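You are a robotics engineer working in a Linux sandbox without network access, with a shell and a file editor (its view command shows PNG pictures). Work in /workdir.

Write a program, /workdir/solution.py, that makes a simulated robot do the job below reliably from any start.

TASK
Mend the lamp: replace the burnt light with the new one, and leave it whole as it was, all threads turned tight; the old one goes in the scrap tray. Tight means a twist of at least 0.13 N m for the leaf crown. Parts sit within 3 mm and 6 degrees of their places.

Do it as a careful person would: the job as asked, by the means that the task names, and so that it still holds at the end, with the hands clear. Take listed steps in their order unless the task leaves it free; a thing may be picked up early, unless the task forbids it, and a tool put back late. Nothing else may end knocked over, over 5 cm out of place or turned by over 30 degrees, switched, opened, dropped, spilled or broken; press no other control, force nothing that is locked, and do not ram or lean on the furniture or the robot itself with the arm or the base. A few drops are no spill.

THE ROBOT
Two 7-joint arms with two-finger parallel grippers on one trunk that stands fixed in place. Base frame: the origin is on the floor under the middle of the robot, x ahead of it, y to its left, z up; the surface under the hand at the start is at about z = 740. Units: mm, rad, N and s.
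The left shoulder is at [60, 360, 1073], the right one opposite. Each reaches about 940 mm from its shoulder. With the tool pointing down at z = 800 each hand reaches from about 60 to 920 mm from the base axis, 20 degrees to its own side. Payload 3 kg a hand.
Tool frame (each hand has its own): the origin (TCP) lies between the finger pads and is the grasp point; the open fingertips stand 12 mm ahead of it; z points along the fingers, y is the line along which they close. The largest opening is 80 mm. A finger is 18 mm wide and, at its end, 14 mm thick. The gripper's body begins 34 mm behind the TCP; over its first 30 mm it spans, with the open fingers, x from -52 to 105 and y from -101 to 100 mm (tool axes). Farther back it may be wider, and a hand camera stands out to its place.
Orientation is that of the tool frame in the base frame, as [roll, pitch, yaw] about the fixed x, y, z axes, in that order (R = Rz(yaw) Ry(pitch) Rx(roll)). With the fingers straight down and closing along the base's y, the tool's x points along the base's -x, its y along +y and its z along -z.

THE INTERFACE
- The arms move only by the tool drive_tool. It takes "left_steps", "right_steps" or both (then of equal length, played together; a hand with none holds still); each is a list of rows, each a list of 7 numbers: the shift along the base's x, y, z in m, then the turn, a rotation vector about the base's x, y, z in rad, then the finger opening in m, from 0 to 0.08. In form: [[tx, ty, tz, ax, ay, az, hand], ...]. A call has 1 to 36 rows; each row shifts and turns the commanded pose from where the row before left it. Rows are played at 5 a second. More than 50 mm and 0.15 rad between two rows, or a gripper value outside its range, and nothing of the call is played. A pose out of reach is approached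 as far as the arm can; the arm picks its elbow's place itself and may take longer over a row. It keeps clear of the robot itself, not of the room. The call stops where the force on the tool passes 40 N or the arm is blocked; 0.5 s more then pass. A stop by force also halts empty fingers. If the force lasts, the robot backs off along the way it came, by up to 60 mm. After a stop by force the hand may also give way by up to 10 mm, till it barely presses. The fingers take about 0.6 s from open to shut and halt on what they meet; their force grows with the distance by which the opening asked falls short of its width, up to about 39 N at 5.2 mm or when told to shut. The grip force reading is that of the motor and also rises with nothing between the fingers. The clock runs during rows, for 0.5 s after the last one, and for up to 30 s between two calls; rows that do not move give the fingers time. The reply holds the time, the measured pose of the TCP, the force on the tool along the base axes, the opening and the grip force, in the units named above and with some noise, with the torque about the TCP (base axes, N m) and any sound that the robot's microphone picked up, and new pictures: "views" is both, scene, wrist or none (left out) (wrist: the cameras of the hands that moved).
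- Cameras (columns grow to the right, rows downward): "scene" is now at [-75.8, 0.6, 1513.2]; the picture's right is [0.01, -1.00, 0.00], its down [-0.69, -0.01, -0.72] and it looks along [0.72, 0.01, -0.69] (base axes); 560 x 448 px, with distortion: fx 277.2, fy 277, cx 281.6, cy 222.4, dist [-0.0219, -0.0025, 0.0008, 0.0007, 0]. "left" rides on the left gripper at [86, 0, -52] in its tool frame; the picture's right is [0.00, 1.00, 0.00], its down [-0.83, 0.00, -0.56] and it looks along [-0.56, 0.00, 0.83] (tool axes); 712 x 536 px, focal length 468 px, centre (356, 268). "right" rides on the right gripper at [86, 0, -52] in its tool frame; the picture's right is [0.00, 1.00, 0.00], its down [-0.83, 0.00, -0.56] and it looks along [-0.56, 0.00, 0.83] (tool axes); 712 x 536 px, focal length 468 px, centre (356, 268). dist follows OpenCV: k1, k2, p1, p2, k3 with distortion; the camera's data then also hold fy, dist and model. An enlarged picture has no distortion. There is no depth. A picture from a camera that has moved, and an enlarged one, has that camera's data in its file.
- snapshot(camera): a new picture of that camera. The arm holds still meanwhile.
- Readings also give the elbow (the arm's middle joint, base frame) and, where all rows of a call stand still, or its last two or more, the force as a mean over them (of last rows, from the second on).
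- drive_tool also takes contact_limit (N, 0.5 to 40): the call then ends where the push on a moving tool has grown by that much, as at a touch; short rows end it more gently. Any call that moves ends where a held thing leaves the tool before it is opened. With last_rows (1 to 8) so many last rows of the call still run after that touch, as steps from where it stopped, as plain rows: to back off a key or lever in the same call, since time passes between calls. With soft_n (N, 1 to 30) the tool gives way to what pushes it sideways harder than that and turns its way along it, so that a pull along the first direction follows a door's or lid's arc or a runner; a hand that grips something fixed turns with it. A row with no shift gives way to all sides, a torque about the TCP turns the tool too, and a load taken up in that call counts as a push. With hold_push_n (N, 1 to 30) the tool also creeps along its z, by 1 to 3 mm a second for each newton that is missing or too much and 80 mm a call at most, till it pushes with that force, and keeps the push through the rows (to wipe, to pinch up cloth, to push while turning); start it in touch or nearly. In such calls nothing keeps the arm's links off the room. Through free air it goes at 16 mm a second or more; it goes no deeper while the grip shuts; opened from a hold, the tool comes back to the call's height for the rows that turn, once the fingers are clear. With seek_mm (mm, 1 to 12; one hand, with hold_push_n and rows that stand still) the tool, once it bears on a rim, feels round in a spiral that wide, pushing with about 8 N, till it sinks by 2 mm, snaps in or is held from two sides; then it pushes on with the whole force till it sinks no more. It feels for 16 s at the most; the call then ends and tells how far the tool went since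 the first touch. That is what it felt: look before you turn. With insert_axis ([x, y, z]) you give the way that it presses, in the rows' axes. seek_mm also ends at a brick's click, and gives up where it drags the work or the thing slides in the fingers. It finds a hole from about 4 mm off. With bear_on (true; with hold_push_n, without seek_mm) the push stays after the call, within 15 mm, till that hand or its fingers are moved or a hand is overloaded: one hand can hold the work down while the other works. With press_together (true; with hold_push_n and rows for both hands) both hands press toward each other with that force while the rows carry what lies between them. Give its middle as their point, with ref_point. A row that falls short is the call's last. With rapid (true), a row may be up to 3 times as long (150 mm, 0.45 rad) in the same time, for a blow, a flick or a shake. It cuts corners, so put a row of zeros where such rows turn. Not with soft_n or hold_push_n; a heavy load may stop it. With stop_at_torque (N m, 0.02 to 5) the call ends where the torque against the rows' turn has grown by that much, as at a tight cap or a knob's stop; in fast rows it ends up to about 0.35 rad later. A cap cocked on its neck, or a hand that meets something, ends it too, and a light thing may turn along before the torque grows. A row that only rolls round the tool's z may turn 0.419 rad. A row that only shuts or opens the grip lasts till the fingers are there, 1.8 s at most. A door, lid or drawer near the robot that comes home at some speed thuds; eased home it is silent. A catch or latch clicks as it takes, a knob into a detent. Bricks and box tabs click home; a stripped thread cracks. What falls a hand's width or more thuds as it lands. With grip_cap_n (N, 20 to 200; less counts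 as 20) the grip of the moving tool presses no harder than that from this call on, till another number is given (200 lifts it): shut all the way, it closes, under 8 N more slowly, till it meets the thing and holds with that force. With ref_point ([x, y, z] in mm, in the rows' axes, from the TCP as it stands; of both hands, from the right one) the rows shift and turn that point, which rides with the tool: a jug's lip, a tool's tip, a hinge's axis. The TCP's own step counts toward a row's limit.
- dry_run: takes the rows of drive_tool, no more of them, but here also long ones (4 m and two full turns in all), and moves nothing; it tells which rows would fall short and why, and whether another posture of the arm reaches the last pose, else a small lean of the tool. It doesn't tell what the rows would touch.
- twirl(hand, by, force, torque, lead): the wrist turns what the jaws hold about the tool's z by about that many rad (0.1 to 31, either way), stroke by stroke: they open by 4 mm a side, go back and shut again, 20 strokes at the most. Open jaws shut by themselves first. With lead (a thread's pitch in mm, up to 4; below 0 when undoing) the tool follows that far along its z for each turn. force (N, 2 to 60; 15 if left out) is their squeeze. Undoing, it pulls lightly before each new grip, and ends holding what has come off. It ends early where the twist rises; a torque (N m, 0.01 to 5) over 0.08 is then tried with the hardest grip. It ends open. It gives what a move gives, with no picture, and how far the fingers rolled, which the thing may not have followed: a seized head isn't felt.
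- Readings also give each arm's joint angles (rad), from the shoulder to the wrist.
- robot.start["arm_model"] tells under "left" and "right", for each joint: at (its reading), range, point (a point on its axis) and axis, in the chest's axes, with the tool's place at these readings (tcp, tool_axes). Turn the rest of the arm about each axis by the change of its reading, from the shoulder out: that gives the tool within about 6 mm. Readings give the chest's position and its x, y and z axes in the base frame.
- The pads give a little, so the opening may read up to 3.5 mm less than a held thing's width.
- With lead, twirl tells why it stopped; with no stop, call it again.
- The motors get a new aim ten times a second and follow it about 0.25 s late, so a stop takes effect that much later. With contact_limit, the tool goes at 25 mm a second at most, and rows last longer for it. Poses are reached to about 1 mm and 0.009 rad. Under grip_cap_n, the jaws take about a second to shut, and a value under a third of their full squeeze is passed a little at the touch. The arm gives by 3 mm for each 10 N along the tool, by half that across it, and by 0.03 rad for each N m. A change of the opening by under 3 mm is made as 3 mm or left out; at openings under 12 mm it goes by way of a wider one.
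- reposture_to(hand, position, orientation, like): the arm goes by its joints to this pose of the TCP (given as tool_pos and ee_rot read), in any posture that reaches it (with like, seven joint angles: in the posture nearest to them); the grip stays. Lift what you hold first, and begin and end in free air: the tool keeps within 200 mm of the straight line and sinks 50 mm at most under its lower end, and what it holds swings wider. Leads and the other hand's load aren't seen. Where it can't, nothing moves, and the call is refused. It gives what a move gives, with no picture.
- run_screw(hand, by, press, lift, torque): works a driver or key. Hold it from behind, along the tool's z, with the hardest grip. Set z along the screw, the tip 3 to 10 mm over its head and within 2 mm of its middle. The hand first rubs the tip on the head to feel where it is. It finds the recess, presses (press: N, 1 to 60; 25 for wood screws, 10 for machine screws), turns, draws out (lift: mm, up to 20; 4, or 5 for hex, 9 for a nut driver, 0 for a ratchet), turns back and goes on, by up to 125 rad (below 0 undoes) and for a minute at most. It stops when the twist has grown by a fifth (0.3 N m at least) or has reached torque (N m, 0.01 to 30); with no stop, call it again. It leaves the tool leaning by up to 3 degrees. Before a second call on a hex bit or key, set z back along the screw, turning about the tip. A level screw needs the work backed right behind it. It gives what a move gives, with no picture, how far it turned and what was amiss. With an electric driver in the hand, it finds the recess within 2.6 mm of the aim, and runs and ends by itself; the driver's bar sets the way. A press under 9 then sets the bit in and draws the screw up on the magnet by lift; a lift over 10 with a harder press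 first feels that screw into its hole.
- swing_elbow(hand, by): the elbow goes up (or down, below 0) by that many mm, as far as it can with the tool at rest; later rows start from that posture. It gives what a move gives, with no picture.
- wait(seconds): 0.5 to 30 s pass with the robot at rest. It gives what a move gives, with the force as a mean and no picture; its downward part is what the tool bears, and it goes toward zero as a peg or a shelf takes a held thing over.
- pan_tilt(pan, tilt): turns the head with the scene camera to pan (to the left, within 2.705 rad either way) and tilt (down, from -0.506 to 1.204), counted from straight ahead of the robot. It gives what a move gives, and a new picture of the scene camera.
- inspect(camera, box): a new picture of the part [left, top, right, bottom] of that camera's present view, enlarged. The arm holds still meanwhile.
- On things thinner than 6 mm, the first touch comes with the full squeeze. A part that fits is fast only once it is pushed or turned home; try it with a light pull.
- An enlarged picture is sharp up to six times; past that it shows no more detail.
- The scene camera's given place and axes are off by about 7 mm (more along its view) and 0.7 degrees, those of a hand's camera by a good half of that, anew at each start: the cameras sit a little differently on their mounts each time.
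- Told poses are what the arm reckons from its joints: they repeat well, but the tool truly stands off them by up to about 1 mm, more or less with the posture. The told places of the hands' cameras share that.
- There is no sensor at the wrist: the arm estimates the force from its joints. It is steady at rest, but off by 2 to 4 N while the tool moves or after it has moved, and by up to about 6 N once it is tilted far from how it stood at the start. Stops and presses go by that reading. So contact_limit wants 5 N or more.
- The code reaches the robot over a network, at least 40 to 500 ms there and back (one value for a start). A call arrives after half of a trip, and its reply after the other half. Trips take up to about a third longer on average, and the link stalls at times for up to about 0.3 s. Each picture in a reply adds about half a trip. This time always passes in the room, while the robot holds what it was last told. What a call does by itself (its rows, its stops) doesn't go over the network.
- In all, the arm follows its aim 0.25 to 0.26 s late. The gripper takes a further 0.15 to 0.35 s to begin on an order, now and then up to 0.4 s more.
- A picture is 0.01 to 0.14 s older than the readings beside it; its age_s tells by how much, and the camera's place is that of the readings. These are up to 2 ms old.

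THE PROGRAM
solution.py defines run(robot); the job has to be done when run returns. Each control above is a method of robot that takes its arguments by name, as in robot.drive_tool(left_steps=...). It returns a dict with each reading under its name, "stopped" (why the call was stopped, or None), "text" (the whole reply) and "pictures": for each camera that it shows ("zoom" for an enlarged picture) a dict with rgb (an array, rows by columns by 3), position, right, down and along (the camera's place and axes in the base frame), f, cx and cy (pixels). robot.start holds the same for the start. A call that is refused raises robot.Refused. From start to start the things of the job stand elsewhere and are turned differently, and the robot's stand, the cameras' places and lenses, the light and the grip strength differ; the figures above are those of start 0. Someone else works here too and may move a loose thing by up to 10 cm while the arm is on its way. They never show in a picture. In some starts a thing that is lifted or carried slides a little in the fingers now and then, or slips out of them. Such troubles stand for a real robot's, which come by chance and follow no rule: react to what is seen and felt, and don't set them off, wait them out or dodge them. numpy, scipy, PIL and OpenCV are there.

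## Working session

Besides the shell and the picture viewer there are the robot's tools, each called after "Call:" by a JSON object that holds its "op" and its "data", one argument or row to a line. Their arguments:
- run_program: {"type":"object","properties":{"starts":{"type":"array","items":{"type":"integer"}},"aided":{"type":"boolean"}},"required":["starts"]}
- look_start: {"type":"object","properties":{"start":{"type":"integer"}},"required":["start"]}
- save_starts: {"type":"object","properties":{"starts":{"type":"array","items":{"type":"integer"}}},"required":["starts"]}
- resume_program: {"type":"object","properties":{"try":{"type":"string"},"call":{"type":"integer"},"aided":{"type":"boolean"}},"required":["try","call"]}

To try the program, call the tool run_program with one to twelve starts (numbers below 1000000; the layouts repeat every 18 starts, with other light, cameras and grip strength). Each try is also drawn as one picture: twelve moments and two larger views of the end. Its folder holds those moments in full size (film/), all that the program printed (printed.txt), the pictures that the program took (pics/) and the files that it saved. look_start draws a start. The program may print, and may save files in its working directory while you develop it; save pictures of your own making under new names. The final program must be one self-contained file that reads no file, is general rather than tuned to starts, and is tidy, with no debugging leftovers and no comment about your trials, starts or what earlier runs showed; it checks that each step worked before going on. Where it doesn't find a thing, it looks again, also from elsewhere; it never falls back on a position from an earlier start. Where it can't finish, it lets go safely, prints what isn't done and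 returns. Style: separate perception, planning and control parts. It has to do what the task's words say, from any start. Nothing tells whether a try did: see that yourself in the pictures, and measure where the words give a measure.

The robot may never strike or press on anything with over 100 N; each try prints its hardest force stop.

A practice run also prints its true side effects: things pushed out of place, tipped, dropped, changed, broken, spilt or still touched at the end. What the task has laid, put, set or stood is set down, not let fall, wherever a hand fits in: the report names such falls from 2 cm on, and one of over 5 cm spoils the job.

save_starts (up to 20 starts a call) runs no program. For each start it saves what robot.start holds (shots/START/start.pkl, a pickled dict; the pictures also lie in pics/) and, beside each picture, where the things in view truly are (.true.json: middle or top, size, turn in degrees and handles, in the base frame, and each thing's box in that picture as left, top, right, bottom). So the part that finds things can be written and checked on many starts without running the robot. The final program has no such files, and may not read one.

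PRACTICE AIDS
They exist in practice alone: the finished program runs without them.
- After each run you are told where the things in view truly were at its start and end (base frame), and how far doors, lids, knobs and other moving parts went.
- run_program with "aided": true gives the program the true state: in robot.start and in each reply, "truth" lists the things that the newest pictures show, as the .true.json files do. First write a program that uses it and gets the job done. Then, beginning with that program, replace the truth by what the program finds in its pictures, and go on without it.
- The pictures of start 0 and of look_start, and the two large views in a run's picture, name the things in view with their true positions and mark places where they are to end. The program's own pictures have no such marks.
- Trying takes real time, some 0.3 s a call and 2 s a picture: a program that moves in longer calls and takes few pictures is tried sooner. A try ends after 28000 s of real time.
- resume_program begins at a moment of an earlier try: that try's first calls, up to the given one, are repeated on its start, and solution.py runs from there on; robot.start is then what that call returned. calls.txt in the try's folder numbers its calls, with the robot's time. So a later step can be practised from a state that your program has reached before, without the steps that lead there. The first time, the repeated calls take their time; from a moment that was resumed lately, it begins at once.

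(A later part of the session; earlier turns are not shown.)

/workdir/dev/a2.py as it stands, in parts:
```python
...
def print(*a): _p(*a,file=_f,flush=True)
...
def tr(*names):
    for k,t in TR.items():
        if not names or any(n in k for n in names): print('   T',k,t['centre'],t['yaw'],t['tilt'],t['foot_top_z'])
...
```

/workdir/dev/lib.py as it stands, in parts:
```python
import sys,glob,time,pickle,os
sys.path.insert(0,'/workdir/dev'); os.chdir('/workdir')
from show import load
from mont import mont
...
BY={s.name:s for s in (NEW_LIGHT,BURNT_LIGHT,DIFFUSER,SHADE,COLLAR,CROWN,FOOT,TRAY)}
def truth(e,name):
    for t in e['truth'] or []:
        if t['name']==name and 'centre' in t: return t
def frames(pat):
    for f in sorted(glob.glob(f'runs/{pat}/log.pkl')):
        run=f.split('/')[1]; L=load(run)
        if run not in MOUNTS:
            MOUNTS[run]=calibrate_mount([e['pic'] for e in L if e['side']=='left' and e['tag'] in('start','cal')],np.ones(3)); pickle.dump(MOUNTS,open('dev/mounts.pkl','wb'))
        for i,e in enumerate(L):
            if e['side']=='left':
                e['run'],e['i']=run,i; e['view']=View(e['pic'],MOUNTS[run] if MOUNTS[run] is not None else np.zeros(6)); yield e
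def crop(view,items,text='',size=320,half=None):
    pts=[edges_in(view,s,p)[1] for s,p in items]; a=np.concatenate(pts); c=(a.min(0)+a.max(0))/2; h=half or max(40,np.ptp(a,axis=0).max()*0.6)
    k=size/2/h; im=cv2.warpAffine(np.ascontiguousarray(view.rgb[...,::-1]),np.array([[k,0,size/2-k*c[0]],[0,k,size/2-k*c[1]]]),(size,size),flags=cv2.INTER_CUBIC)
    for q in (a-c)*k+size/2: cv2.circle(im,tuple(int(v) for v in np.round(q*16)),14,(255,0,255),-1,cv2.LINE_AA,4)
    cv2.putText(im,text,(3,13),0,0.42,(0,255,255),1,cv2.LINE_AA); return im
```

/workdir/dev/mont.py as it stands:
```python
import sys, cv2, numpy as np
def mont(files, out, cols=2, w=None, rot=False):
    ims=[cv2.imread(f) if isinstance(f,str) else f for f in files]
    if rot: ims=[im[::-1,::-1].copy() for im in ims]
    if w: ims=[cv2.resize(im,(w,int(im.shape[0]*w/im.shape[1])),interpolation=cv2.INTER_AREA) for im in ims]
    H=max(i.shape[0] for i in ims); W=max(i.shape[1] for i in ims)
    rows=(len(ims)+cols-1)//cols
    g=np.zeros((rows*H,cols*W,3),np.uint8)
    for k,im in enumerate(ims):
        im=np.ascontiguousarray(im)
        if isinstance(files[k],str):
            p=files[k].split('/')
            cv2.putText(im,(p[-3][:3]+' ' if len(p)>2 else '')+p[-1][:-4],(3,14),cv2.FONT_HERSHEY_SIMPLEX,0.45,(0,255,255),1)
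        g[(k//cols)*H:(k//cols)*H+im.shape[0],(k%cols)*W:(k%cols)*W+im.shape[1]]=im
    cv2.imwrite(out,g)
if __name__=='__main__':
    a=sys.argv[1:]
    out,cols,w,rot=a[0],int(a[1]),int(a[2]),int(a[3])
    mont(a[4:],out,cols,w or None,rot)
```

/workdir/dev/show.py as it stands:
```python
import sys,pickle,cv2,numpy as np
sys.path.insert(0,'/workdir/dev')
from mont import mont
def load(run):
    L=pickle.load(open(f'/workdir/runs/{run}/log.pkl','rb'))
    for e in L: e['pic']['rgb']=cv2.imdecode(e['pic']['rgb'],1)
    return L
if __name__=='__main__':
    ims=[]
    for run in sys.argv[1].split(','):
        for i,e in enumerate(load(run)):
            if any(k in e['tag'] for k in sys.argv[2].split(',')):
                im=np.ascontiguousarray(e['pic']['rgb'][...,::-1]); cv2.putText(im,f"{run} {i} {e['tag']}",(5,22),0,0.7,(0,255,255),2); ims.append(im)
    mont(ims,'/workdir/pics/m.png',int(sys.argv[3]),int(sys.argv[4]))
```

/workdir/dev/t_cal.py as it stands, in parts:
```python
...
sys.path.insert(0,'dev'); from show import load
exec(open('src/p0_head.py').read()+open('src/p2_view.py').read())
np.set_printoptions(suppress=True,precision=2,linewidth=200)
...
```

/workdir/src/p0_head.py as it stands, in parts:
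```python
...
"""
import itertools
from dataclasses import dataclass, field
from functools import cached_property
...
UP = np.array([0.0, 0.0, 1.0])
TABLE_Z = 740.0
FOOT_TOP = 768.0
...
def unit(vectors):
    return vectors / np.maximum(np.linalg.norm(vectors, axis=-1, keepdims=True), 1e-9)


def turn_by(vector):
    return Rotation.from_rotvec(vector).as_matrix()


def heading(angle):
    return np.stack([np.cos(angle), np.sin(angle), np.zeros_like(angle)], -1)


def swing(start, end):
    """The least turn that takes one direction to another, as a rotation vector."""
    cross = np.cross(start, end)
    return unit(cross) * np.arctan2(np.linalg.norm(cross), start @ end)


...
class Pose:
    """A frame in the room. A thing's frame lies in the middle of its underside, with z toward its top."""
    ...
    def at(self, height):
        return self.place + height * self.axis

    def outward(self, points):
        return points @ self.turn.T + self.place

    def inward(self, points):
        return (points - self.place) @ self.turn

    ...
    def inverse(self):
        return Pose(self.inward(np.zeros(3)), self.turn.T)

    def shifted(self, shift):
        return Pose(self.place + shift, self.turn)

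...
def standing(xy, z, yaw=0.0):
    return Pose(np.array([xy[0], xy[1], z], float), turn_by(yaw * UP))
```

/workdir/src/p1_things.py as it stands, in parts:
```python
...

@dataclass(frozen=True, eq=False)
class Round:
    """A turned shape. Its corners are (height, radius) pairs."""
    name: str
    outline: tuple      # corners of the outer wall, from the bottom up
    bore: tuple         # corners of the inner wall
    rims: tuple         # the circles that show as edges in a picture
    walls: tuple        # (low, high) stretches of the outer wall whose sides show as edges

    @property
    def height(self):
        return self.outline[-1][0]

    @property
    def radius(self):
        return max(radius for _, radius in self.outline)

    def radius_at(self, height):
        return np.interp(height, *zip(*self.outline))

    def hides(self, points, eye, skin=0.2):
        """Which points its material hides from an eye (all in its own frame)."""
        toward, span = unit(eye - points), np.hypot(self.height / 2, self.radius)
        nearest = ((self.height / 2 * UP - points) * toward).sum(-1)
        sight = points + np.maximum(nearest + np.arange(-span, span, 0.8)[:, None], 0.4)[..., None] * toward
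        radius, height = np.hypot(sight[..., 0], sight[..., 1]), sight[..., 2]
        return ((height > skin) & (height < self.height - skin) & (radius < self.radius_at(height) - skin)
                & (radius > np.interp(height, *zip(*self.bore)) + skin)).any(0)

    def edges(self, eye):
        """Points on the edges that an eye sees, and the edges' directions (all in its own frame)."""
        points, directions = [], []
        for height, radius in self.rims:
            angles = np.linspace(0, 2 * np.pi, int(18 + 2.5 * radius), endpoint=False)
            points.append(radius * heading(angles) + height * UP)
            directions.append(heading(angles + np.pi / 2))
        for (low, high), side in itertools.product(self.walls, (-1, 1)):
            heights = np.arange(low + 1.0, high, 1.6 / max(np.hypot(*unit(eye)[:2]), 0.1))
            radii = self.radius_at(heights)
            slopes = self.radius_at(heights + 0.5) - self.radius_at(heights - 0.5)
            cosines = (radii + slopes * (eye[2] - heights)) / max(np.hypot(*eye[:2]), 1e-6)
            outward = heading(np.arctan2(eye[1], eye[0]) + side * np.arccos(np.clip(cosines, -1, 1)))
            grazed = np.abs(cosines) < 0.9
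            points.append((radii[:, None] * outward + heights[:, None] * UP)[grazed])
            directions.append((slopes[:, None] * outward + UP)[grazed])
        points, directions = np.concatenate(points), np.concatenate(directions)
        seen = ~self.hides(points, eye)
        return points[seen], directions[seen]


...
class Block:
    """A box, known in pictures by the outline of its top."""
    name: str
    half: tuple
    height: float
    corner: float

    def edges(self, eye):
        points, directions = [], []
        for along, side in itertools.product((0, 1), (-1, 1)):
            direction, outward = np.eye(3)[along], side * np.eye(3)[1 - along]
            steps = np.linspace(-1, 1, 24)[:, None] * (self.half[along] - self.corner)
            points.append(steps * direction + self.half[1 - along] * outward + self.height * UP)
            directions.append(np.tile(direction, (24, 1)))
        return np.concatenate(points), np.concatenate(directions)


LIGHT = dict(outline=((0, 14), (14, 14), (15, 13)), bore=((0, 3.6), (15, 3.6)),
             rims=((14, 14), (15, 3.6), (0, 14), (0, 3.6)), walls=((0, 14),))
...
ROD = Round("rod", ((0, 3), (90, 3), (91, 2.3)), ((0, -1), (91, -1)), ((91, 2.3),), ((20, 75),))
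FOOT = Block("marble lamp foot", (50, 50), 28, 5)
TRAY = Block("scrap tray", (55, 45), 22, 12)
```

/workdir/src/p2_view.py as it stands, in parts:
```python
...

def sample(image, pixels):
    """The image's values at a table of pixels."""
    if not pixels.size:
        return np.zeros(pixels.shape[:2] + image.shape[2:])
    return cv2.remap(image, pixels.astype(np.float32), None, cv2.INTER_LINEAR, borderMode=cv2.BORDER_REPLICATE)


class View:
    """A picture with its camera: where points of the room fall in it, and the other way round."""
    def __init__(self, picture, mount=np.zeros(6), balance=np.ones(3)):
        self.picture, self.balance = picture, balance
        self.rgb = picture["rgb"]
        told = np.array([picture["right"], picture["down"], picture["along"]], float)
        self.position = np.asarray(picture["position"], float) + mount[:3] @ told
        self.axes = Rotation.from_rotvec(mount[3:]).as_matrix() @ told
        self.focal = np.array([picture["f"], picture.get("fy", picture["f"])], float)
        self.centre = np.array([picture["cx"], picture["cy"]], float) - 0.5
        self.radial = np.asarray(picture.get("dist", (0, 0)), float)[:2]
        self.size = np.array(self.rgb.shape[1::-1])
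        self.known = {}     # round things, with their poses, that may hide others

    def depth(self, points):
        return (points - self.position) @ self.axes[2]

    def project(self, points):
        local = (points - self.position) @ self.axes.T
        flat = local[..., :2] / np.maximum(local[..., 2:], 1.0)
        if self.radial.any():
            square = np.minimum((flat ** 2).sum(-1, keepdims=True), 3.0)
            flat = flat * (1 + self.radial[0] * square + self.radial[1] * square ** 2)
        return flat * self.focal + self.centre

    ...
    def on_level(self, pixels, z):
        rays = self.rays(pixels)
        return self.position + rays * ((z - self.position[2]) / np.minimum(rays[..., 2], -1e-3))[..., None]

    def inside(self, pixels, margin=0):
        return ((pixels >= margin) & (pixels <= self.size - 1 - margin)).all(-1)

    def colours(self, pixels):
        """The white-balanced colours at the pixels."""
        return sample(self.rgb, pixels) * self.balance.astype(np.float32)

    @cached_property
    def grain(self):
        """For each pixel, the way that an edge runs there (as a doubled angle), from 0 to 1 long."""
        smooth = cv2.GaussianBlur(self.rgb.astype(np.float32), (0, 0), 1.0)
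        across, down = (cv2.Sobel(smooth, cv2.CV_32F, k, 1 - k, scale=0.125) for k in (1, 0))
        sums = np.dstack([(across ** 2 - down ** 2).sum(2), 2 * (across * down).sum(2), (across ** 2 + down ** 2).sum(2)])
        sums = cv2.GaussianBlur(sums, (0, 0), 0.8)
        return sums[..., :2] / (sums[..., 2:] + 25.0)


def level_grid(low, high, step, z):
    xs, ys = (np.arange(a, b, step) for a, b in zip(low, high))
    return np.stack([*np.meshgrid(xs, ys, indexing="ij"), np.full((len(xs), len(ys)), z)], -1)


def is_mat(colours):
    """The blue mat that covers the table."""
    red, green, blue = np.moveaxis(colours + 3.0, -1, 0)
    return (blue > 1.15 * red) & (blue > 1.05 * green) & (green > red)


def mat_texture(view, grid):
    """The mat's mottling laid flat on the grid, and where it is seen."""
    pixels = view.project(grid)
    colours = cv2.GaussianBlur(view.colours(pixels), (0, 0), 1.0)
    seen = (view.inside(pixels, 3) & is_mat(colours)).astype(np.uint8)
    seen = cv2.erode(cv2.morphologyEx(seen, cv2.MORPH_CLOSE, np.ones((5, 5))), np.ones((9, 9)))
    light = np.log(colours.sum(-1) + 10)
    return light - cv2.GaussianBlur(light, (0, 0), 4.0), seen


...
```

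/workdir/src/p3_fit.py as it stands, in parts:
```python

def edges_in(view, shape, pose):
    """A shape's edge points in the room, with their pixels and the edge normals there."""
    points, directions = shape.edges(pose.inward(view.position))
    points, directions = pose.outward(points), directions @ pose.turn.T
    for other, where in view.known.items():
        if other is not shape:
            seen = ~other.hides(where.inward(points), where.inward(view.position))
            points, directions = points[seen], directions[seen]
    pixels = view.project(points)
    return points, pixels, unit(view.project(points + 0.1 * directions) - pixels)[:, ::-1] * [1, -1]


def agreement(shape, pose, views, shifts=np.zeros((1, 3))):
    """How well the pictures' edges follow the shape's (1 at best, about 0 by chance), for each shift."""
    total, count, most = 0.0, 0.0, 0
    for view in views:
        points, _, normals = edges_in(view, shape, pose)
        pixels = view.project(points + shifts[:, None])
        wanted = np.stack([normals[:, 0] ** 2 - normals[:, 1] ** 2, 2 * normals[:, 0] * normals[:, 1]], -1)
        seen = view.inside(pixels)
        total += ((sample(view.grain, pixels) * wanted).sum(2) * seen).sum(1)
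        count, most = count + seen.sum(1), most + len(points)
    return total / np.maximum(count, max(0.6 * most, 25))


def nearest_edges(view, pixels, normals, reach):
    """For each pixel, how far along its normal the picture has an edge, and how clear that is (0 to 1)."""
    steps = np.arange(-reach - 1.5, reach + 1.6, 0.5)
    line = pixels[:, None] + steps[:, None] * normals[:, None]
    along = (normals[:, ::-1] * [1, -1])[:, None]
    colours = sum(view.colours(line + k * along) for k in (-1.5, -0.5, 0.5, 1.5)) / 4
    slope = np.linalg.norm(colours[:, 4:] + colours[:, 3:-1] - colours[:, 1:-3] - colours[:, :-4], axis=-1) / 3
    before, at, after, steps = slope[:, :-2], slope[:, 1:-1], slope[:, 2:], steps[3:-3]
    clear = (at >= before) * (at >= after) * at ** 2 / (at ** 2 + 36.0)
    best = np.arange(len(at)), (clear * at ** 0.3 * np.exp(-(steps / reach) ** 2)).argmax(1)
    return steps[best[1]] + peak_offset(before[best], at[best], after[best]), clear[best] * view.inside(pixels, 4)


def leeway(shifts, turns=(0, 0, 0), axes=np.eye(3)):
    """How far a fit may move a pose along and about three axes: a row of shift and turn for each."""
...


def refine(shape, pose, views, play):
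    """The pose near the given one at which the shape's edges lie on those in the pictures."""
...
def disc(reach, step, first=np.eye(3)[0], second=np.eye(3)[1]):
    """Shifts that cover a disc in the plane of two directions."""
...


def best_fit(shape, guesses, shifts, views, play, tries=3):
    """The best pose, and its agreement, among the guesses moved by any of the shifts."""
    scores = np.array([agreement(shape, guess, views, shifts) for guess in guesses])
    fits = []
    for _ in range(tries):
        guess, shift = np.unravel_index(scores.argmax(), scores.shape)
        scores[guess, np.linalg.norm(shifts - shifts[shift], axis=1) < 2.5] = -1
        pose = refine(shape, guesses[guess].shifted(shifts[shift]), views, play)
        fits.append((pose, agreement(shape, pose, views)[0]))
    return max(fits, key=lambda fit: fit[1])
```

View /workdir/pics/m.png

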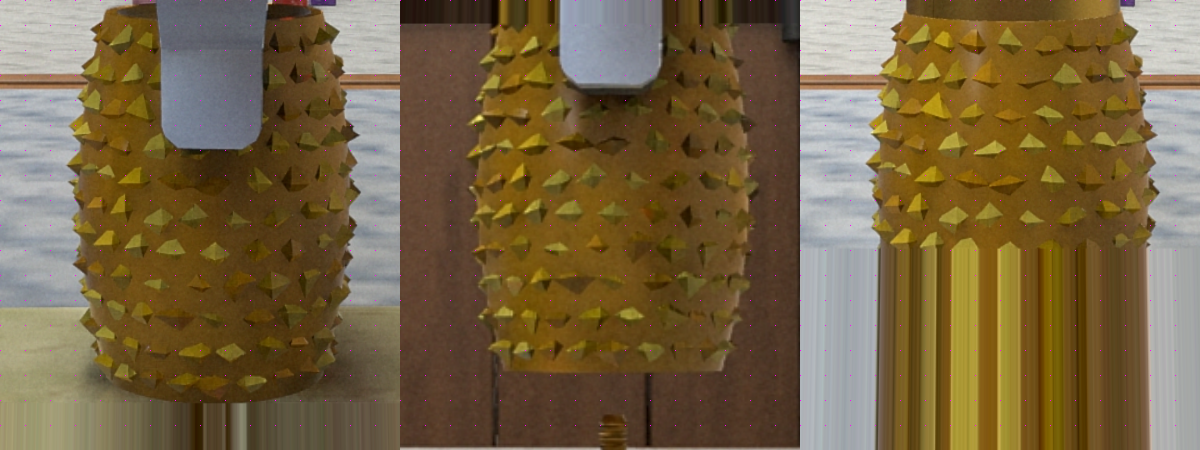

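```bash
cd /workdir && python3 - <<'E'
s=open('src/p1_things.py').read()
s=s.replace('''    walls: tuple        # (low, high) stretches of the outer wall whose sides show as edges
''','''    smooth: tuple       # the (low, high) stretch of the outer wall whose sides show as clean edges
    tint: tuple = ()    # its colours, as ranges of red / green, blue / green and green
    seat: float = FOOT_TOP      # the height of its underside in the whole lamp
''')
s=s.replace('''    def edges(self, eye):
        """Points on the edges that an eye sees, and the edges' directions (all in its own frame)."""''','''    def edges(self, eye, rough):
        """Points on the edges that an eye sees, and the edges' directions (all in its own frame)."""''')
s=s.replace('''        for (low, high), side in itertools.product(self.walls, (-1, 1)):
''','''        low, high = (0, self.height) if rough else self.smooth
        for side in (-1, 1):
''')
s=s.replace('''    def hides(self''','''    @cached_property
    def skin(self):
        """Points all over its outer wall."""
        heights = np.linspace(0, self.height, int(self.height / 9) + 2)
        ring = heading(np.linspace(0, 2 * np.pi, int(self.radius) + 2, endpoint=False))
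        return (self.radius_at(heights)[:, None, None] * ring + heights[:, None, None] * UP).reshape(-1, 3)

    def hides(self''').replace('eye, skin=0.2','eye, slack=0.2').replace('(height > skin) & (height < self.height - skin) & (radius < self.radius_at(height) - skin)','(height > slack) & (height < self.height - slack) & (radius < self.radius_at(height) - slack)').replace('self.bore)) + skin)','self.bore)) + slack)')
s=s.replace('''    corner: float

    def edges(self, eye):''','''    corner: float
    tint: tuple

    def covers(self, points, margin=0.0):
        """Which points (in its own frame) lie over or under it."""
        return (np.abs(points[..., :2]) <= np.add(self.half, margin)).all(-1)

    def edges(self, eye=None, rough=False):''')
a=s.index('LIGHT = dict')
s=s[:a]+'''MAT_TINT = ((0.66, 0.97), (1.1, 1.5), (20, 220))
LIGHT = dict(outline=((0, 14), (14, 14), (15, 13)), bore=((0, 3.6), (15, 3.6)),
             rims=((14, 14), (15, 3.6), (0, 14), (0, 3.7)), smooth=(0, 14))
NEW_LIGHT = Round("new light", **LIGHT, tint=((0.8, 1.2), (0.3, 1.12), (95, 400)))
BURNT_LIGHT = Round("burnt light", **LIGHT, tint=((1.12, 1.65), (0.35, 0.88), (25, 170)))
DIFFUSER = Round("frosted diffuser", outline=((0, 17.3), (58.5, 17.3), (61, 15.5)),
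                 bore=((0, 15), (58, 15), (58.1, 3.7), (61, 3.7)),
                 rims=((58.5, 17.3), (61, 15.5), (61, 3.7), (0, 17.3), (0, 15)), smooth=(0, 58),
                 tint=((0.83, 1.08), (0.9, 1.12), (85, 400)))
SHADE = Round("citrine shade", outline=((0, 21.8), (12, 25.5), (24, 27), (36, 27.5), (48, 26.8), (60, 25), (72, 20.8)),
              bore=((0, 18.4), (72, 18.4)), rims=((72, 20.8), (72, 18.4), (0, 21.8), (0, 18.4)), smooth=(0, 0),
              tint=((0.98, 2.0), (0.0, 0.66), (18, 400)))
COLLAR = Round("brass collar", outline=((0, 16), (2, 17.5), (4.9, 17.5), (5, 21.3), (13, 21.3), (14, 20.6)),
               bore=((0, 3.6), (14, 3.6)), rims=((14, 20.6), (14, 3.6), (5, 21.3), (0, 16)), smooth=(5, 13),
               tint=((0.85, 1.7), (0.15, 1.06), (20, 400)), seat=835.0)
CROWN = Round("leaf crown", outline=((0, 13), (14, 13), (14.1, 10.5), (32, 11.5), (45, 2)),
              bore=((0, 3), (12, 3), (12.1, -1), (45, -1)), rims=((0, 13), (14, 13), (0, 3.5)), smooth=(0, 14),
              tint=((0.0, 0.68), (0.0, 0.92), (14, 200)), seat=849.0)
ROD = Round("rod", outline=((0, 3), (90, 3), (91, 2.3)), bore=((0, -1), (91, -1)), rims=((91, 2.3),), smooth=(20, 75))
FOOT = Block("lamp foot", half=(50, 50), height=26.0, corner=5, tint=((0.85, 1.12), (0.6, 1.06), (90, 400)))
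TRAY = Block("scrap tray", half=(55, 45), height=22.0, corner=12, tint=((1.6, 6.0), (0.75, 1.35), (10, 160)))
CLEATS = Block("cleats", half=(65, 65), height=14.0, corner=20, tint=())
TRAY_FLOOR = 744.0
LED_RING = 8.8
THREAD_PITCH = 1.0
THREAD_LENGTH = 4.0
'''
open('src/p1_things.py','w').write(s)

s=open('src/p2_view.py').read()
s=s.replace("        self.known = {}     # round things, with their poses, that may hide others\n","""        self.known = {}         # round things, with their poses, that may hide others
        self.rough = False      # whether it shows no more than a silhouette
""")
s=s.replace("        self.picture, self.balance = picture, balance\n        self.rgb = picture[\"rgb\"]\n","        self.rgb, self.balance = picture[\"rgb\"], balance\n")
s=s.replace('''    @cached_property
    def grain(self):''','''    def shows(self, points, tint):
        """Which points of a table of points are seen in that tint."""
        pixels = self.project(points)
        return self.inside(pixels) & has_tint(self.colours(pixels), tint)

    def silhouette(self, shape):
        """The same view, showing only a soft mask of what has the shape's tint and is no other known thing."""
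        mask = has_tint(cv2.blur(self.rgb, (3, 3)) * self.balance, shape.tint).astype(np.float32)
        for other, pose in self.known.items():
            if other is not shape:
                mask[self.patch(other, pose)] = 0
        view = copy.copy(self)
        view.rgb, view.rough = np.dstack([cv2.GaussianBlur(100 * mask, (0, 0), 2.0)] * 3), True
        view.__dict__.pop("grain", None)
        return view

    def patch(self, shape, pose):
        """The mask of the pixels that a round thing covers."""
        points, mask = pose.outward(shape.skin), np.zeros(self.rgb.shape[:2], np.uint8)
        if self.depth(points).min() > 20:
            cv2.fillConvexPoly(mask, cv2.convexHull(self.project(points).round().astype(np.int32)), 1)
        return mask > 0

    @cached_property
    def grain(self):''')
a=s.index('def is_mat('); b=s.index('def mat_texture')
s=s[:a]+'''def has_tint(colours, tint):
    red, green, blue = np.moveaxis(colours + 4.0, -1, 0)
    return np.all([(low <= value) & (value <= high) for value, (low, high) in zip((red / green, blue / green, green), tint)], 0)


def white_balance(pictures):
    """The gains that give the mat, which fills most of the table, its usual colour."""
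    grid, colours = level_grid((450, -250), (850, 450), 8, TABLE_Z), []
    for view in map(View, pictures):
        pixels = view.project(grid)
        colours.append(view.colours(pixels)[view.inside(pixels)])
    return np.array([80, 98, 120]) / np.median(np.concatenate(colours), 0)


'''+s[b:]
s=s.replace("is_mat(colours)","has_tint(colours, MAT_TINT)")
open('src/p2_view.py','w').write(s)
s=open('src/p0_head.py').read().replace("import itertools\n","import copy\nimport itertools\n"); open('src/p0_head.py','w').write(s)

s=open('src/p3_fit.py').read()
s=s.replace("shape.edges(pose.inward(view.position))","shape.edges(pose.inward(view.position), view.rough)")
a=s.index('def agreement('); b=s.index('def nearest_edges')
s=s[:a]+'''def edge_match(shape, pose, views, shifts=np.zeros((1, 3))):
    """How the pictures' edges follow the shape's, for each shift: the support and the agreement of a Fit."""
    total, count = 0.0, 0
    for view in views:
        points, _, normals = edges_in(view, shape, pose)
        pixels = view.project(points + shifts[:, None])
        wanted = np.stack([normals[:, 0] ** 2 - normals[:, 1] ** 2, 2 * normals[:, 0] * normals[:, 1]], -1)
        seen = view.inside(pixels)
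        total, count = total + ((sample(view.grain, pixels) * wanted).sum(2) * seen).sum(1), count + seen.sum(1)
    return total - 0.2 * count, total / np.maximum(count, 25)


'''+s[b:]
s=s.replace('''def edges_in(''','''@dataclass
class Fit:
    pose: Pose
    support: float      # grows with the length of edge that the pictures bear out
    agreement: float    # the share of its edges that they bear out


def edges_in(''')
s=s.replace('''        if other is not shape:
''','''        if other is not shape and np.hypot(*(where.place - pose.place)[:2]) < 120:
''')
a=s.index('def best_fit(')
s=s[:a]+'''def best_fit(shape, guesses, shifts, views, play, tries=2):
    """The best fit that starts from one of the guesses, moved by one of the shifts."""
    scores = np.array([edge_match(shape, guess, views, shifts)[0] for guess in guesses])
    fits = []
    for _ in range(tries):
        guess, shift = np.unravel_index(scores.argmax(), scores.shape)
        scores[guess, np.linalg.norm(shifts - shifts[shift], axis=1) < 4] = -np.inf
        pose = refine(shape, guesses[guess].shifted(shifts[shift]), views, play)
        fits.append(Fit(pose, *np.ravel(edge_match(shape, pose, views))))
    return max(fits, key=lambda fit: fit.support)
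'''
open('src/p3_fit.py','w').write(s)
E
cat > src/p4_find.py <<'E'


def looks_right(part, fit, views):
    """Whether the edges and the colours in the pictures bear a fitted part out."""
    for view in views:
        patch = view.patch(part, fit.pose)
        if patch.sum() < 100 or has_tint(view.rgb[patch] * view.balance, part.tint).mean() < 0.35:
            return False
    return fit.agreement > (0.27 if part in (SHADE, CROWN) else 0.36)


def confirm(part, pose, views, reach=10, rise=1.0):
    """The part's pose if it still rests about where and as it was thought to, else None."""
    wobble = 0.004 if np.sin(pose.tilt) < 0.05 else 0.1
    fit = best_fit(part, [pose], disc(reach, 0.8), views, leeway((5, 5, rise), [wobble] * 3))
    return fit.pose if looks_right(part, fit, views) else None


def pose_in_hand(part, pose, tool, view):
    """The pose of a held part, which may have slid and turned between the pads, or None if it isn't there."""
    play = leeway((3, 1, 3), (0.01, 0.05, 0.01), tool.turn)
    kept = best_fit(part, [pose], disc(1.5, 0.75, *view.axes[:2]), [view], play / 3, tries=1)
    turned = [pose.turned(angle * tool.turn[:, 1], tool.place) for angle in np.linspace(-0.42, 0.42, 13)]
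    slid = best_fit(part, turned, disc(14, 1.0, tool.turn[:, 0], tool.axis), [view], play, tries=4)
    fit = slid if slid.support > 1.06 * kept.support else kept
    return fit.pose if looks_right(part, fit, [view]) else None


def upside_down(part, pose):
    return pose.turned(np.pi * pose.turn[:, 0], pose.at(part.height / 2))


def diodes_on_top(pose, views):
    """The pose of the new light, turned over if need be, so that the face with the eight diodes is its top."""
    sides = [(face, view) for face in (pose, upside_down(NEW_LIGHT, pose)) for view in views]
    face, view = max(sides, key=lambda side: side[0].axis @ unit(side[1].position - side[0].place))
    angles = np.linspace(0, 2 * np.pi, 64, endpoint=False)
    blue = view.colours(view.project(face.outward(LED_RING * heading(angles[None]) + NEW_LIGHT.height * UP)))[0, :, 2]
    return face if abs(blue @ np.exp(8j * angles)) > 0.035 * blue.sum() else upside_down(NEW_LIGHT, face)


def peaks(grid, strength, least, apart, most):
    """The grid's points at which the strength peaks, the strongest first."""
    strength = strength.copy()
    for _ in range(most):
        if strength.max() < least:
            return
        spot = grid[np.unravel_index(strength.argmax(), strength.shape)]
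        strength[np.linalg.norm((grid - spot)[..., :2], axis=-1) < apart] = 0
        yield spot


def find_part(part, views, floor):
    """The pose of a part that stands or lies in any way on the floor (a 4 mm grid of points), or None."""
    masks = [view.silhouette(part) for view in views]
    middles = floor + min(part.height / 2, part.radius) * UP
    tinted = np.min([sample(mask.rgb, mask.project(middles))[..., 0] * mask.inside(mask.project(middles)) for mask in masks], 0)
    step, fits = np.clip(min(view.depth(floor).mean() for view in views) / 160, 1.2, 2.5), []
    for spot in peaks(floor, cv2.GaussianBlur(tinted, (0, 0), part.radius / 7), 30, 22, 12):
        upright = Pose(spot)
        lying = [Pose(spot + part.radius * UP - part.height / 2 * heading(way), turn_by(np.pi / 2 * heading(way + np.pi / 2)))
                 for way in np.linspace(0, 2 * np.pi, 32, endpoint=False)]
        for guesses, play in (([upright], leeway((5, 5, 1))), ([upside_down(part, upright)], leeway((5, 5, 1))),
                              ([upright, upside_down(part, upright)] + lying, leeway((5, 5, 2), (0.1, 0.1, 0.2)))):
            fit = best_fit(part, guesses, disc(18, step), views + masks, play, tries=min(len(guesses), 4))
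            fit.support *= 1.0 if len(guesses) == 1 else 0.93
            fits.append(fit)
    fits = [fit for fit in fits if fit.agreement > 0.42 and looks_right(part, fit, views)]
    if not fits:
        return None
    pose = max(fits, key=lambda fit: fit.support).pose
    return diodes_on_top(pose, views) if part is NEW_LIGHT else pose


def spot_lamp(view):
    """Roughly where the whole lamp stands, or None: green over amber over a pale foot, with mat around it."""
    grid = level_grid((350, -500), (1000, 700), 4, 0.0)
    signs = [(CROWN.tint, [(0, 0, z) for z in (856, 866, 876)]),
             (SHADE.tint, [(0, y, z) for y in (-14, 14) for z in (785, 805, 825)]),
             (FOOT.tint, [(x, y, FOOT_TOP) for x in (-35, 0, 35) for y in (-40, 40)]),
             (MAT_TINT, [100 * heading(way) + TABLE_Z * UP for way in np.linspace(1.5, 4.8, 8)])]
    strength = np.prod([np.mean([view.shows(grid + point, tint) for point in points], 0) for tint, points in signs], 0)
    return next(peaks(grid + TABLE_Z * UP, cv2.GaussianBlur(strength, (0, 0), 1.0), 0.15, 1, 1), None)


def fit_block(block, guesses, reach, views):
    """The pose of the foot or the tray, within reach of one of the guesses, or None."""
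    fit = best_fit(block, guesses, disc(reach, 1.5), views, leeway((5, 5, 0.05), (0, 0, 0.05)), tries=3)
    inner = fit.pose.outward(block.edges()[0] * [0.85, 0.85, 1])[None]
    tinted = max(view.shows(inner, block.tint).mean() for view in views)
    return fit.pose if fit.agreement > 0.42 and tinted > 0.3 else None


def find_foot(spot, views):
    return fit_block(FOOT, [standing(spot, TABLE_Z, yaw) for yaw in np.linspace(-0.75, 0.8, 24)], 35, views)


def find_tray(views):
    grid = level_grid((350, -600), (1000, 700), 5, TABLE_Z + TRAY.height / 2)
    red = np.max([view.shows(grid, TRAY.tint) for view in views], 0).astype(float)
    for spot in peaks(grid, cv2.GaussianBlur(red, (0, 0), 6), 0.4, 90, 3):
        pose = fit_block(TRAY, [standing(spot, TABLE_Z, yaw) for yaw in np.linspace(0, np.pi, 40, endpoint=False)], 24, views)
        if pose is not None:
            return pose
    return None


def bare_mat(views, grid):
    """Where on the grid any of the views shows the bare mat."""
    seen = [cv2.medianBlur(view.shows(grid, MAT_TINT).astype(np.uint8), 3) for view in views]
    return np.any(seen, 0)
E
cat > dev/t_hand.py <<'E'
from lib import *
import collections
R=collections.defaultdict(list); bad=[]; ref=None
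for e in frames('009*'):
    k,_,name=e['tag'].partition(' '); v=e['view']; tool=Pose(e['p'],e['R'])
    if name not in BY: continue
    t=truth(e,name); s=BY[name]
    if k in('shut','off'):
        ref=None
        if t and e['gap']>20:
            g=standing(t['centre'],t['centre'][2]-s.height/2); p=confirm(s,g,[v],4)
            if p is None: print('unconfirmed',e['run'],e['tag'])
            ref=tool.inverse()@(p or g)
    if k not in('lifted','carried','over') or ref is None or not t or e['gap']<20: continue
    t0=time.time(); p=pose_in_hand(s,tool@ref,tool,v)
    if p is None: print('none',e['run'],e['i'],e['tag']); continue
    d=p.at(s.height/2)-t['centre']; ty=np.degrees(swing(UP,p.axis)@e['R'][:,1]); dt=np.degrees(p.tilt)-t['tilt']
    R[name].append([*d,dt,ty if t['tilt']==0 else 0])
    bad.append((np.linalg.norm(d)/2+abs(dt)/2,crop(v,[(s,p)],f"{e['run'][9:]}:{e['i']} {d.round(1)} {np.degrees(p.tilt):.1f}/{t['tilt']}",240)))
for k in sorted(R): a=np.array(R[k]); print(k,len(a),'mean',a.mean(0),'sd',a.std(0))
print(time.time()-t0)
bad.sort(key=lambda b:-b[0]); mont([b[1] for b in bad[:12]],'pics/m.png',6)
E
python3 - <<'E'
s=open('dev/lib.py').read()
s=s.replace("        for i,e in enumerate(L):\n","        bal=white_balance([e['pic'] for e in L if e['side']=='left' and e['tag'] in('start','cal')])\n        for i,e in enumerate(L):\n").replace("else np.zeros(6)); yield e","else np.zeros(6),bal); yield e")
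open('dev/lib.py','w').write(s)
E
cat > dev/t_find.py <<'E'
from lib import *
cases={'008_start0':[(67,DIFFUSER),(76,DIFFUSER),(77,CROWN),(77,SHADE),(68,SHADE)],'008_start11':[(61,SHADE),(68,SHADE),(77,SHADE),(77,COLLAR),(77,CROWN),(77,DIFFUSER),(77,NEW_LIGHT),(76,COLLAR),(76,CROWN)],'009_start5':[(31,DIFFUSER),(4,NEW_LIGHT),(26,COLLAR),(26,BURNT_LIGHT)],'009_start6':[(46,BURNT_LIGHT),(42,BURNT_LIGHT),(42,NEW_LIGHT),(42,CROWN),(42,DIFFUSER),(42,SHADE)]}
ims=[]
for run,cs in cases.items():
    F={e['i']:e for e in frames(run)}
    for i,s in cs:
        e=F[i]; v=e['view']; c=v.on_level(v.centre,740)[:2]; t0=time.time(); t=truth(e,s.name)
        p=find_part(s,[v],level_grid(c-250,c+250,4,740))
        ag=edge_match(s,p,[v,v.silhouette(s)]) if p else 0
        print(run,i,s.name,t and (t['centre'],t['tilt']),p and (p.at(s.height/2).round(),round(np.degrees(p.tilt)),np.ravel(ag)),round(time.time()-t0,1))
        if p: ims.append(crop(v,[(s,p)],f'{run[2:]}:{i} {s.name}',240))
mont(ims,'pics/m2.png',7)
E
python3 dev/t_hand.py > /tmp/a.txt 2>&1 & python3 dev/t_find.py; wait; cat /tmp/a.txt
```

```text
008_start0 67 frosted diffuser ([779.0, 166.0, 768.0], 67) (array([778., 167., 764.]), 105, array([165.86,   0.67])) 15.7
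008_start0 76 frosted diffuser ([798.0, 149.0, 764.0], 106) (array([799., 149., 762.]), 95, array([101.22,   0.75])) 16.1
008_start0 77 leaf crown ([757.0, 174.0, 760.0], 68) (array([757., 176., 752.]), 70, array([72.44,  0.59])) 1.2
008_start0 77 citrine shade ([724.0, 238.0, 768.0], 90) (array([723., 237., 768.]), 89, array([142.83,   0.77])) 8.2
008_start0 68 citrine shade ([724.0, 238.0, 768.0], 90) (array([724., 238., 768.]), 90, array([237.87,   0.76])) 9.8
008_start11 61 citrine shade ([593.0, 195.0, 768.0], 90) None 0.0
008_start11 68 citrine shade ([587.0, 195.0, 768.0], 90) None 1.4
008_start11 77 citrine shade ([582.0, 195.0, 767.0], 90) (array([1031.,  236.,  768.]), 80, array([148.73,   0.65])) 6.5
008_start11 77 brass collar ([820.0, 15.0, 754.0], 160) None 6.1
008_start11 77 leaf crown ([795.0, 44.0, 754.0], 89) None 0.8
008_start11 77 frosted diffuser ([751.0, 22.0, 757.0], 90) None 8.2
008_start11 77 new light ([773.0, -26.0, 748.0], 0) None 4.3
008_start11 76 brass collar ([820.0, 15.0, 754.0], 160) None 9.2
008_start11 76 leaf crown ([795.0, 44.0, 754.0], 89) (array([795.,  43., 754.]), 87, array([61.8 ,  0.43])) 1.8
009_start5 31 frosted diffuser ([804.0, 387.0, 757.0], 90) (array([803., 388., 760.]), 85, array([234.52,   0.74])) 13.5
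009_start5 4 new light ([754.0, -18.0, 748.0], 0) None 3.2
009_start5 26 brass collar ([679.0, 334.0, 747.0], 0) None 8.0
009_start5 26 burnt light ([735.0, 110.0, 776.0], 0) None 1.5
009_start6 46 burnt light None (array([573.,  56., 746.]), 180, array([149.73,   0.84])) 0.6
009_start6 42 burnt light ([528.0, 95.0, 755.0], 134) (array([528.,  95., 749.]), 180, array([79.61,  0.53])) 0.5
009_start6 42 new light ([520.0, 119.0, 748.0], 0) (array([576., 186., 756.]), 89, array([146.  ,   0.78])) 4.6
009_start6 42 leaf crown ([495.0, 272.0, 762.0], 0) (array([494., 272., 762.]), 0, array([59.06,  0.59])) 0.8
009_start6 42 frosted diffuser None (array([629., -29., 757.]), 94, array([127.44,   0.61])) 6.8
009_start6 42 citrine shade ([681.0, 326.0, 776.0], 0) None 0.0
none 009_start7 12 carried leaf crown
brass collar 44 mean [-0.11  0.1  -0.18  0.86  0.81] sd [0.6  0.74 0.64 1.26 0.92]
burnt light 4 mean [-0.14  0.44 -1.04  0.29 -0.12] sd [0.16 0.7  1.69 0.64 0.14]
citrine shade 44 mean [ 0.23  0.17  0.52  1.44 -1.08] sd [2.18 1.5  2.58 3.75 3.32]
frosted diffuser 39 mean [ 0.03 -0.02  0.07  0.12  0.04] sd [0.38 0.72 0.6  0.21 0.11]
leaf crown 43 mean [ 0.17  0.69 -0.19  0.94 -0.89] sd [0.65 0.81 0.78 0.66 0.66]
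new light 8 mean [ 0.29  0.64  0.12  0.16 -0.22] sd [0.39 0.51 0.65 0.28 0.14]
0.13256573677062988
```

View /workdir/pics/m.png

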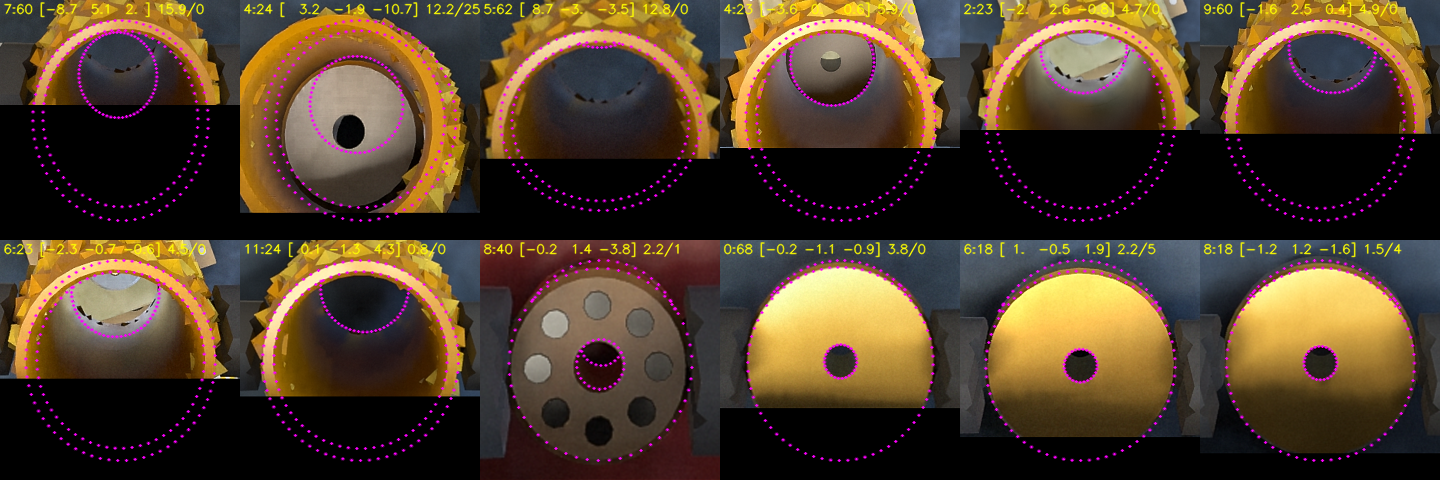

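```bash
cd /workdir && python3 - <<'E'
s=open('src/p1_things.py').read()
s=s.replace("heights = np.arange(low + 1.0, high, 1.6 / max(np.hypot(*unit(eye)[:2]), 0.1))","heights = np.arange(low + 1.0, high, 1.6)")
s=s.replace('''        seen = ~self.hides(points, eye)
''','''        apparent = np.linalg.norm(np.cross(unit(directions), unit(eye - points)), axis=1)
        seen = np.diff(np.floor(np.cumsum(apparent)), prepend=0) > 0      # evenly spaced as the eye sees them
        seen[seen] = ~self.hides(points[seen], eye)
''')
s=s.replace("rims=((14, 14), (15, 3.6), (0, 14), (0, 3.7))","rims=((14, 14), (15, 13), (15, 3.6), (0, 14), (0, 3.7))")
s=s.replace("tint=((0.8, 1.2), (0.3, 1.12), (95, 400))","tint=WHITE").replace("tint=((0.83, 1.08), (0.9, 1.12), (85, 400))","tint=WHITE").replace("LIGHT = dict(","WHITE = ((0.83, 1.08), (0.89, 1.12), (85, 400))\nLIGHT = dict(",1)
s=s.replace('''CLEATS = Block("cleats", half=(65, 65), height=14.0, corner=20, tint=())
''','''CLEAT = Block("cleat", half=(7, 43), height=14.0, corner=0, tint=())
CLEAT_PLACES = [standing(58 * heading(way), 0, way) for way in np.arange(4) * np.pi / 2]      # in the foot's frame
''')
s=s.replace('''    def covers(''','''    @cached_property
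    def skin(self):
        """Its corners."""
        return np.array(list(itertools.product((-1, 1), (-1, 1), (0, 1)))) * (*self.half, self.height)

    def covers(''')
open('src/p1_things.py','w').write(s)

s=open('src/p2_view.py').read()
a=s.index('    def silhouette('); b=s.index('    def patch(')
s=s[:a]+'''    def with_picture(self, rgb, rough=False):
        view = copy.copy(self)
        view.rgb, view.size, view.rough = rgb, np.array(rgb.shape[1::-1]), rough
        view.__dict__.pop("grain", None)
        return view

    def silhouette(self, shape, others=()):
        """The same view, showing only a soft mask of what has the shape's tint and is none of the others."""
        mask = has_tint(cv2.blur(self.rgb, (3, 3)) * self.balance, shape.tint).astype(np.float32)
        for other, pose in others:
            mask[self.patch(other, pose)] = 0
        mask = cv2.morphologyEx(mask, cv2.MORPH_OPEN, np.ones((3, 3)))
        return self.with_picture(np.dstack([cv2.GaussianBlur(100 * mask, (0, 0), 2.0)] * 3), rough=True)

    def overlook(self, shape, pose):
        """Count the outline of a known thing as no edge."""
        outline = cv2.morphologyEx(self.patch(shape, pose).astype(np.uint8), cv2.MORPH_GRADIENT, np.ones((9, 9)))
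        self.grain[outline > 0] = 0

'''+s[b:]
s=s.replace("that a round thing covers","that a thing covers")
open('src/p2_view.py','w').write(s)

s=open('src/p4_find.py').read()
a=s.index('def find_part('); b=s.index('    middles = floor')
s=s[:a]+'''def find_part(part, views, floor, others, grounds):
    """The pose of a part that stands or lies in any way on the floor (a 4 mm grid of points), or None.

    Others and grounds list known things with their poses: those that it isn't on, and those that it may be on.
    """
    views = [view.with_picture(view.rgb[:FINGERS_ROW]) for view in views]
    masks = [view.silhouette(part, others) for view in views]
    for view, (shape, pose) in itertools.product(views + masks, [*others, *grounds]):
        view.overlook(shape, pose)
'''+s[b:]
s=s.replace('''    tinted = np.min([sample(mask.rgb, mask.project(middles))[..., 0] * mask.inside(mask.project(middles)) for mask in masks], 0)
    step, fits = np.clip(min(view.depth(floor).mean() for view in views) / 160, 1.2, 2.5), []
    for spot in peaks(floor, cv2.GaussianBlur(tinted, (0, 0), part.radius / 7), 30, 22, 12):
''','''    tinted = np.min([np.where(mask.inside(mask.project(middles)), sample(mask.rgb, mask.project(middles))[..., 0], 0)
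                     for mask in masks], 0)
    fits = []
    for spot in peaks(floor, cv2.GaussianBlur(tinted, (0, 0), part.radius / 7) * np.isfinite(floor[..., 2]), 33, 28, 8):
        step = np.clip(min(view.depth(spot) for view in views) / 150, 1.3, 2.5)
''')
s=s.replace("fit.agreement > 0.42 and looks_right","fit.agreement > 0.4 and looks_right")
s=s.replace('''

def looks_right''','''

def looks_right''')
s=s.replace('''    kept = best_fit(part, [pose], disc(1.5, 0.75, *view.axes[:2]), [view], play / 3, tries=1)''','''    views = [view, view.silhouette(part)] if part is SHADE else [view]
    kept = best_fit(part, [pose], disc(1.5, 0.75, *view.axes[:2]), views, play / 3, tries=1)''').replace("tool.axis), [view], play, tries=4)","tool.axis), views, play, tries=4)")
open('src/p4_find.py','w').write(s)
s=open('src/p2_view.py').read()
s=s.replace('''def sample(''','''FINGERS_ROW = 380       # the hand's own fingers show below this row of its camera's picture


def sample(''').replace("pixels.astype(np.float32), None, cv2.INTER_LINEAR, borderMode","np.nan_to_num(pixels).astype(np.float32), None, cv2.INTER_LINEAR,\n                     borderMode")
open('src/p2_view.py','w').write(s)
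s=open('dev/lib.py').read()
s=s.replace("import sys,glob,time,pickle,os\n","import sys,glob,time,pickle,os\nos.environ['OMP_NUM_THREADS']=os.environ['OPENBLAS_NUM_THREADS']='1'\n")
open('dev/lib.py','w').write(s)
E
cat > dev/t_find.py <<'E'
from lib import *
cases={'008_start0':[(67,DIFFUSER),(76,DIFFUSER),(77,CROWN),(68,SHADE)],'008_start11':[(77,COLLAR),(77,CROWN),(76,DIFFUSER),(76,NEW_LIGHT),(76,COLLAR),(76,CROWN)],'009_start5':[(31,DIFFUSER),(5,NEW_LIGHT),(4,NEW_LIGHT),(2,NEW_LIGHT),(26,COLLAR),(26,BURNT_LIGHT)],'009_start6':[(46,BURNT_LIGHT),(42,BURNT_LIGHT),(42,NEW_LIGHT),(42,CROWN),(42,DIFFUSER),(42,SHADE),(42,COLLAR),(32,DIFFUSER),(32,COLLAR)]}
ims=[]
for run,cs in cases.items():
    F={e['i']:e for e in frames(run)}
    foot=standing(truth(F[7],'marble lamp foot')['centre'],740)
    for i,s in cs:
        e=F[i]; v=e['view']; c=v.on_level(v.centre,740)[:2]; t0=time.time(); t=truth(e,s.name)
        fl=level_grid(c-250,c+250,4,740); fl[fl[...,0]>foot.place[0]+130,2]=np.nan
        if run>'009': fl[FOOT.covers(foot.inward(fl)),2]=768
        p=find_part(s,[v],fl,[(CLEAT,foot@c) for c in CLEAT_PLACES],[(FOOT,foot)]*(run>'009'))
        ag=edge_match(s,p,[v,v.silhouette(s)]) if p else 0
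        print(run,i,s.name,t and (t['centre'],t['tilt'],t['box']),p and (p.at(s.height/2).round(),round(np.degrees(p.tilt)),np.ravel(ag)),round(time.time()-t0,1))
        if p: ims.append(crop(v,[(s,p)],f'{run[2:]}:{i} {s.name}',240))
ims.append(crop(v,[(CLEAT,foot@c) for c in CLEAT_PLACES],'',240))
mont(ims,'pics/m.png',7)
E
cat > dev/t_lamp.py <<'E'
from lib import *
import json,collections
for s in range(18):
    S=pickle.load(open(f'shots/{s}/start.pkl','rb')); pic=S['pictures']['scene']; v=View(pic,balance=white_balance([pic]))
    T={t['name']:t for t in json.load(open(f'shots/{s}/pics/000_scene.true.json'))}; p=spot_lamp(v)
    print(s,None if p is None else (p-T['leaf crown']['centre'])[:2],end='; ')
print()
G=collections.defaultdict(list)
for e in frames('009*'):
    if e['tag']=='cal': G[e['run']].append(e)
for run,es in G.items():
    vs=[e['view'] for e in es]; tt=lambda n:next((truth(e,n) for e in es if truth(e,n)),None); t0=time.time()
    c=np.array(tt('marble lamp foot')['centre']); f=find_foot(c+[18,-15,0],vs[-2:]); tr=find_tray(vs[-1:]); t=tt('scrap tray'); yaw=lambda p:round(np.degrees(np.arctan2(p.turn[1,0],p.turn[0,0])),1)
    print(run,f and ((f.place-c)[:2],yaw(f)),t and (t['centre'],t['yaw']),tr and (tr.place,yaw(tr)),round(time.time()-t0,1))
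E
python3 dev/t_lamp.py > /tmp/a.txt 2>&1 & python3 dev/t_find.py; wait; sed 's/np.float64//g;s/array//g' /tmp/a.txt
```

```text
Traceback (most recent call last):
  File "/workdir/dev/t_lamp.py", line 5, in <module>
    T={t['name']:t for t in json.load(open(f'shots/{s}/pics/000_scene.true.json'))}; p=spot_lamp(v)
       ~^^^^^^^^
TypeError: string indices must be integers, not 'str'Traceback (most recent call last):
  File "/workdir/dev/t_find.py", line 13, in <module>
    print(run,i,s.name,t and (t['centre'],t['tilt'],t['box']),p and (p.at(s.height/2).round(),round(np.degrees(p.tilt)),np.ravel(ag)),round(time.time()-t0,1))
                                                    ~^^^^^^^
KeyError: 'box'
```

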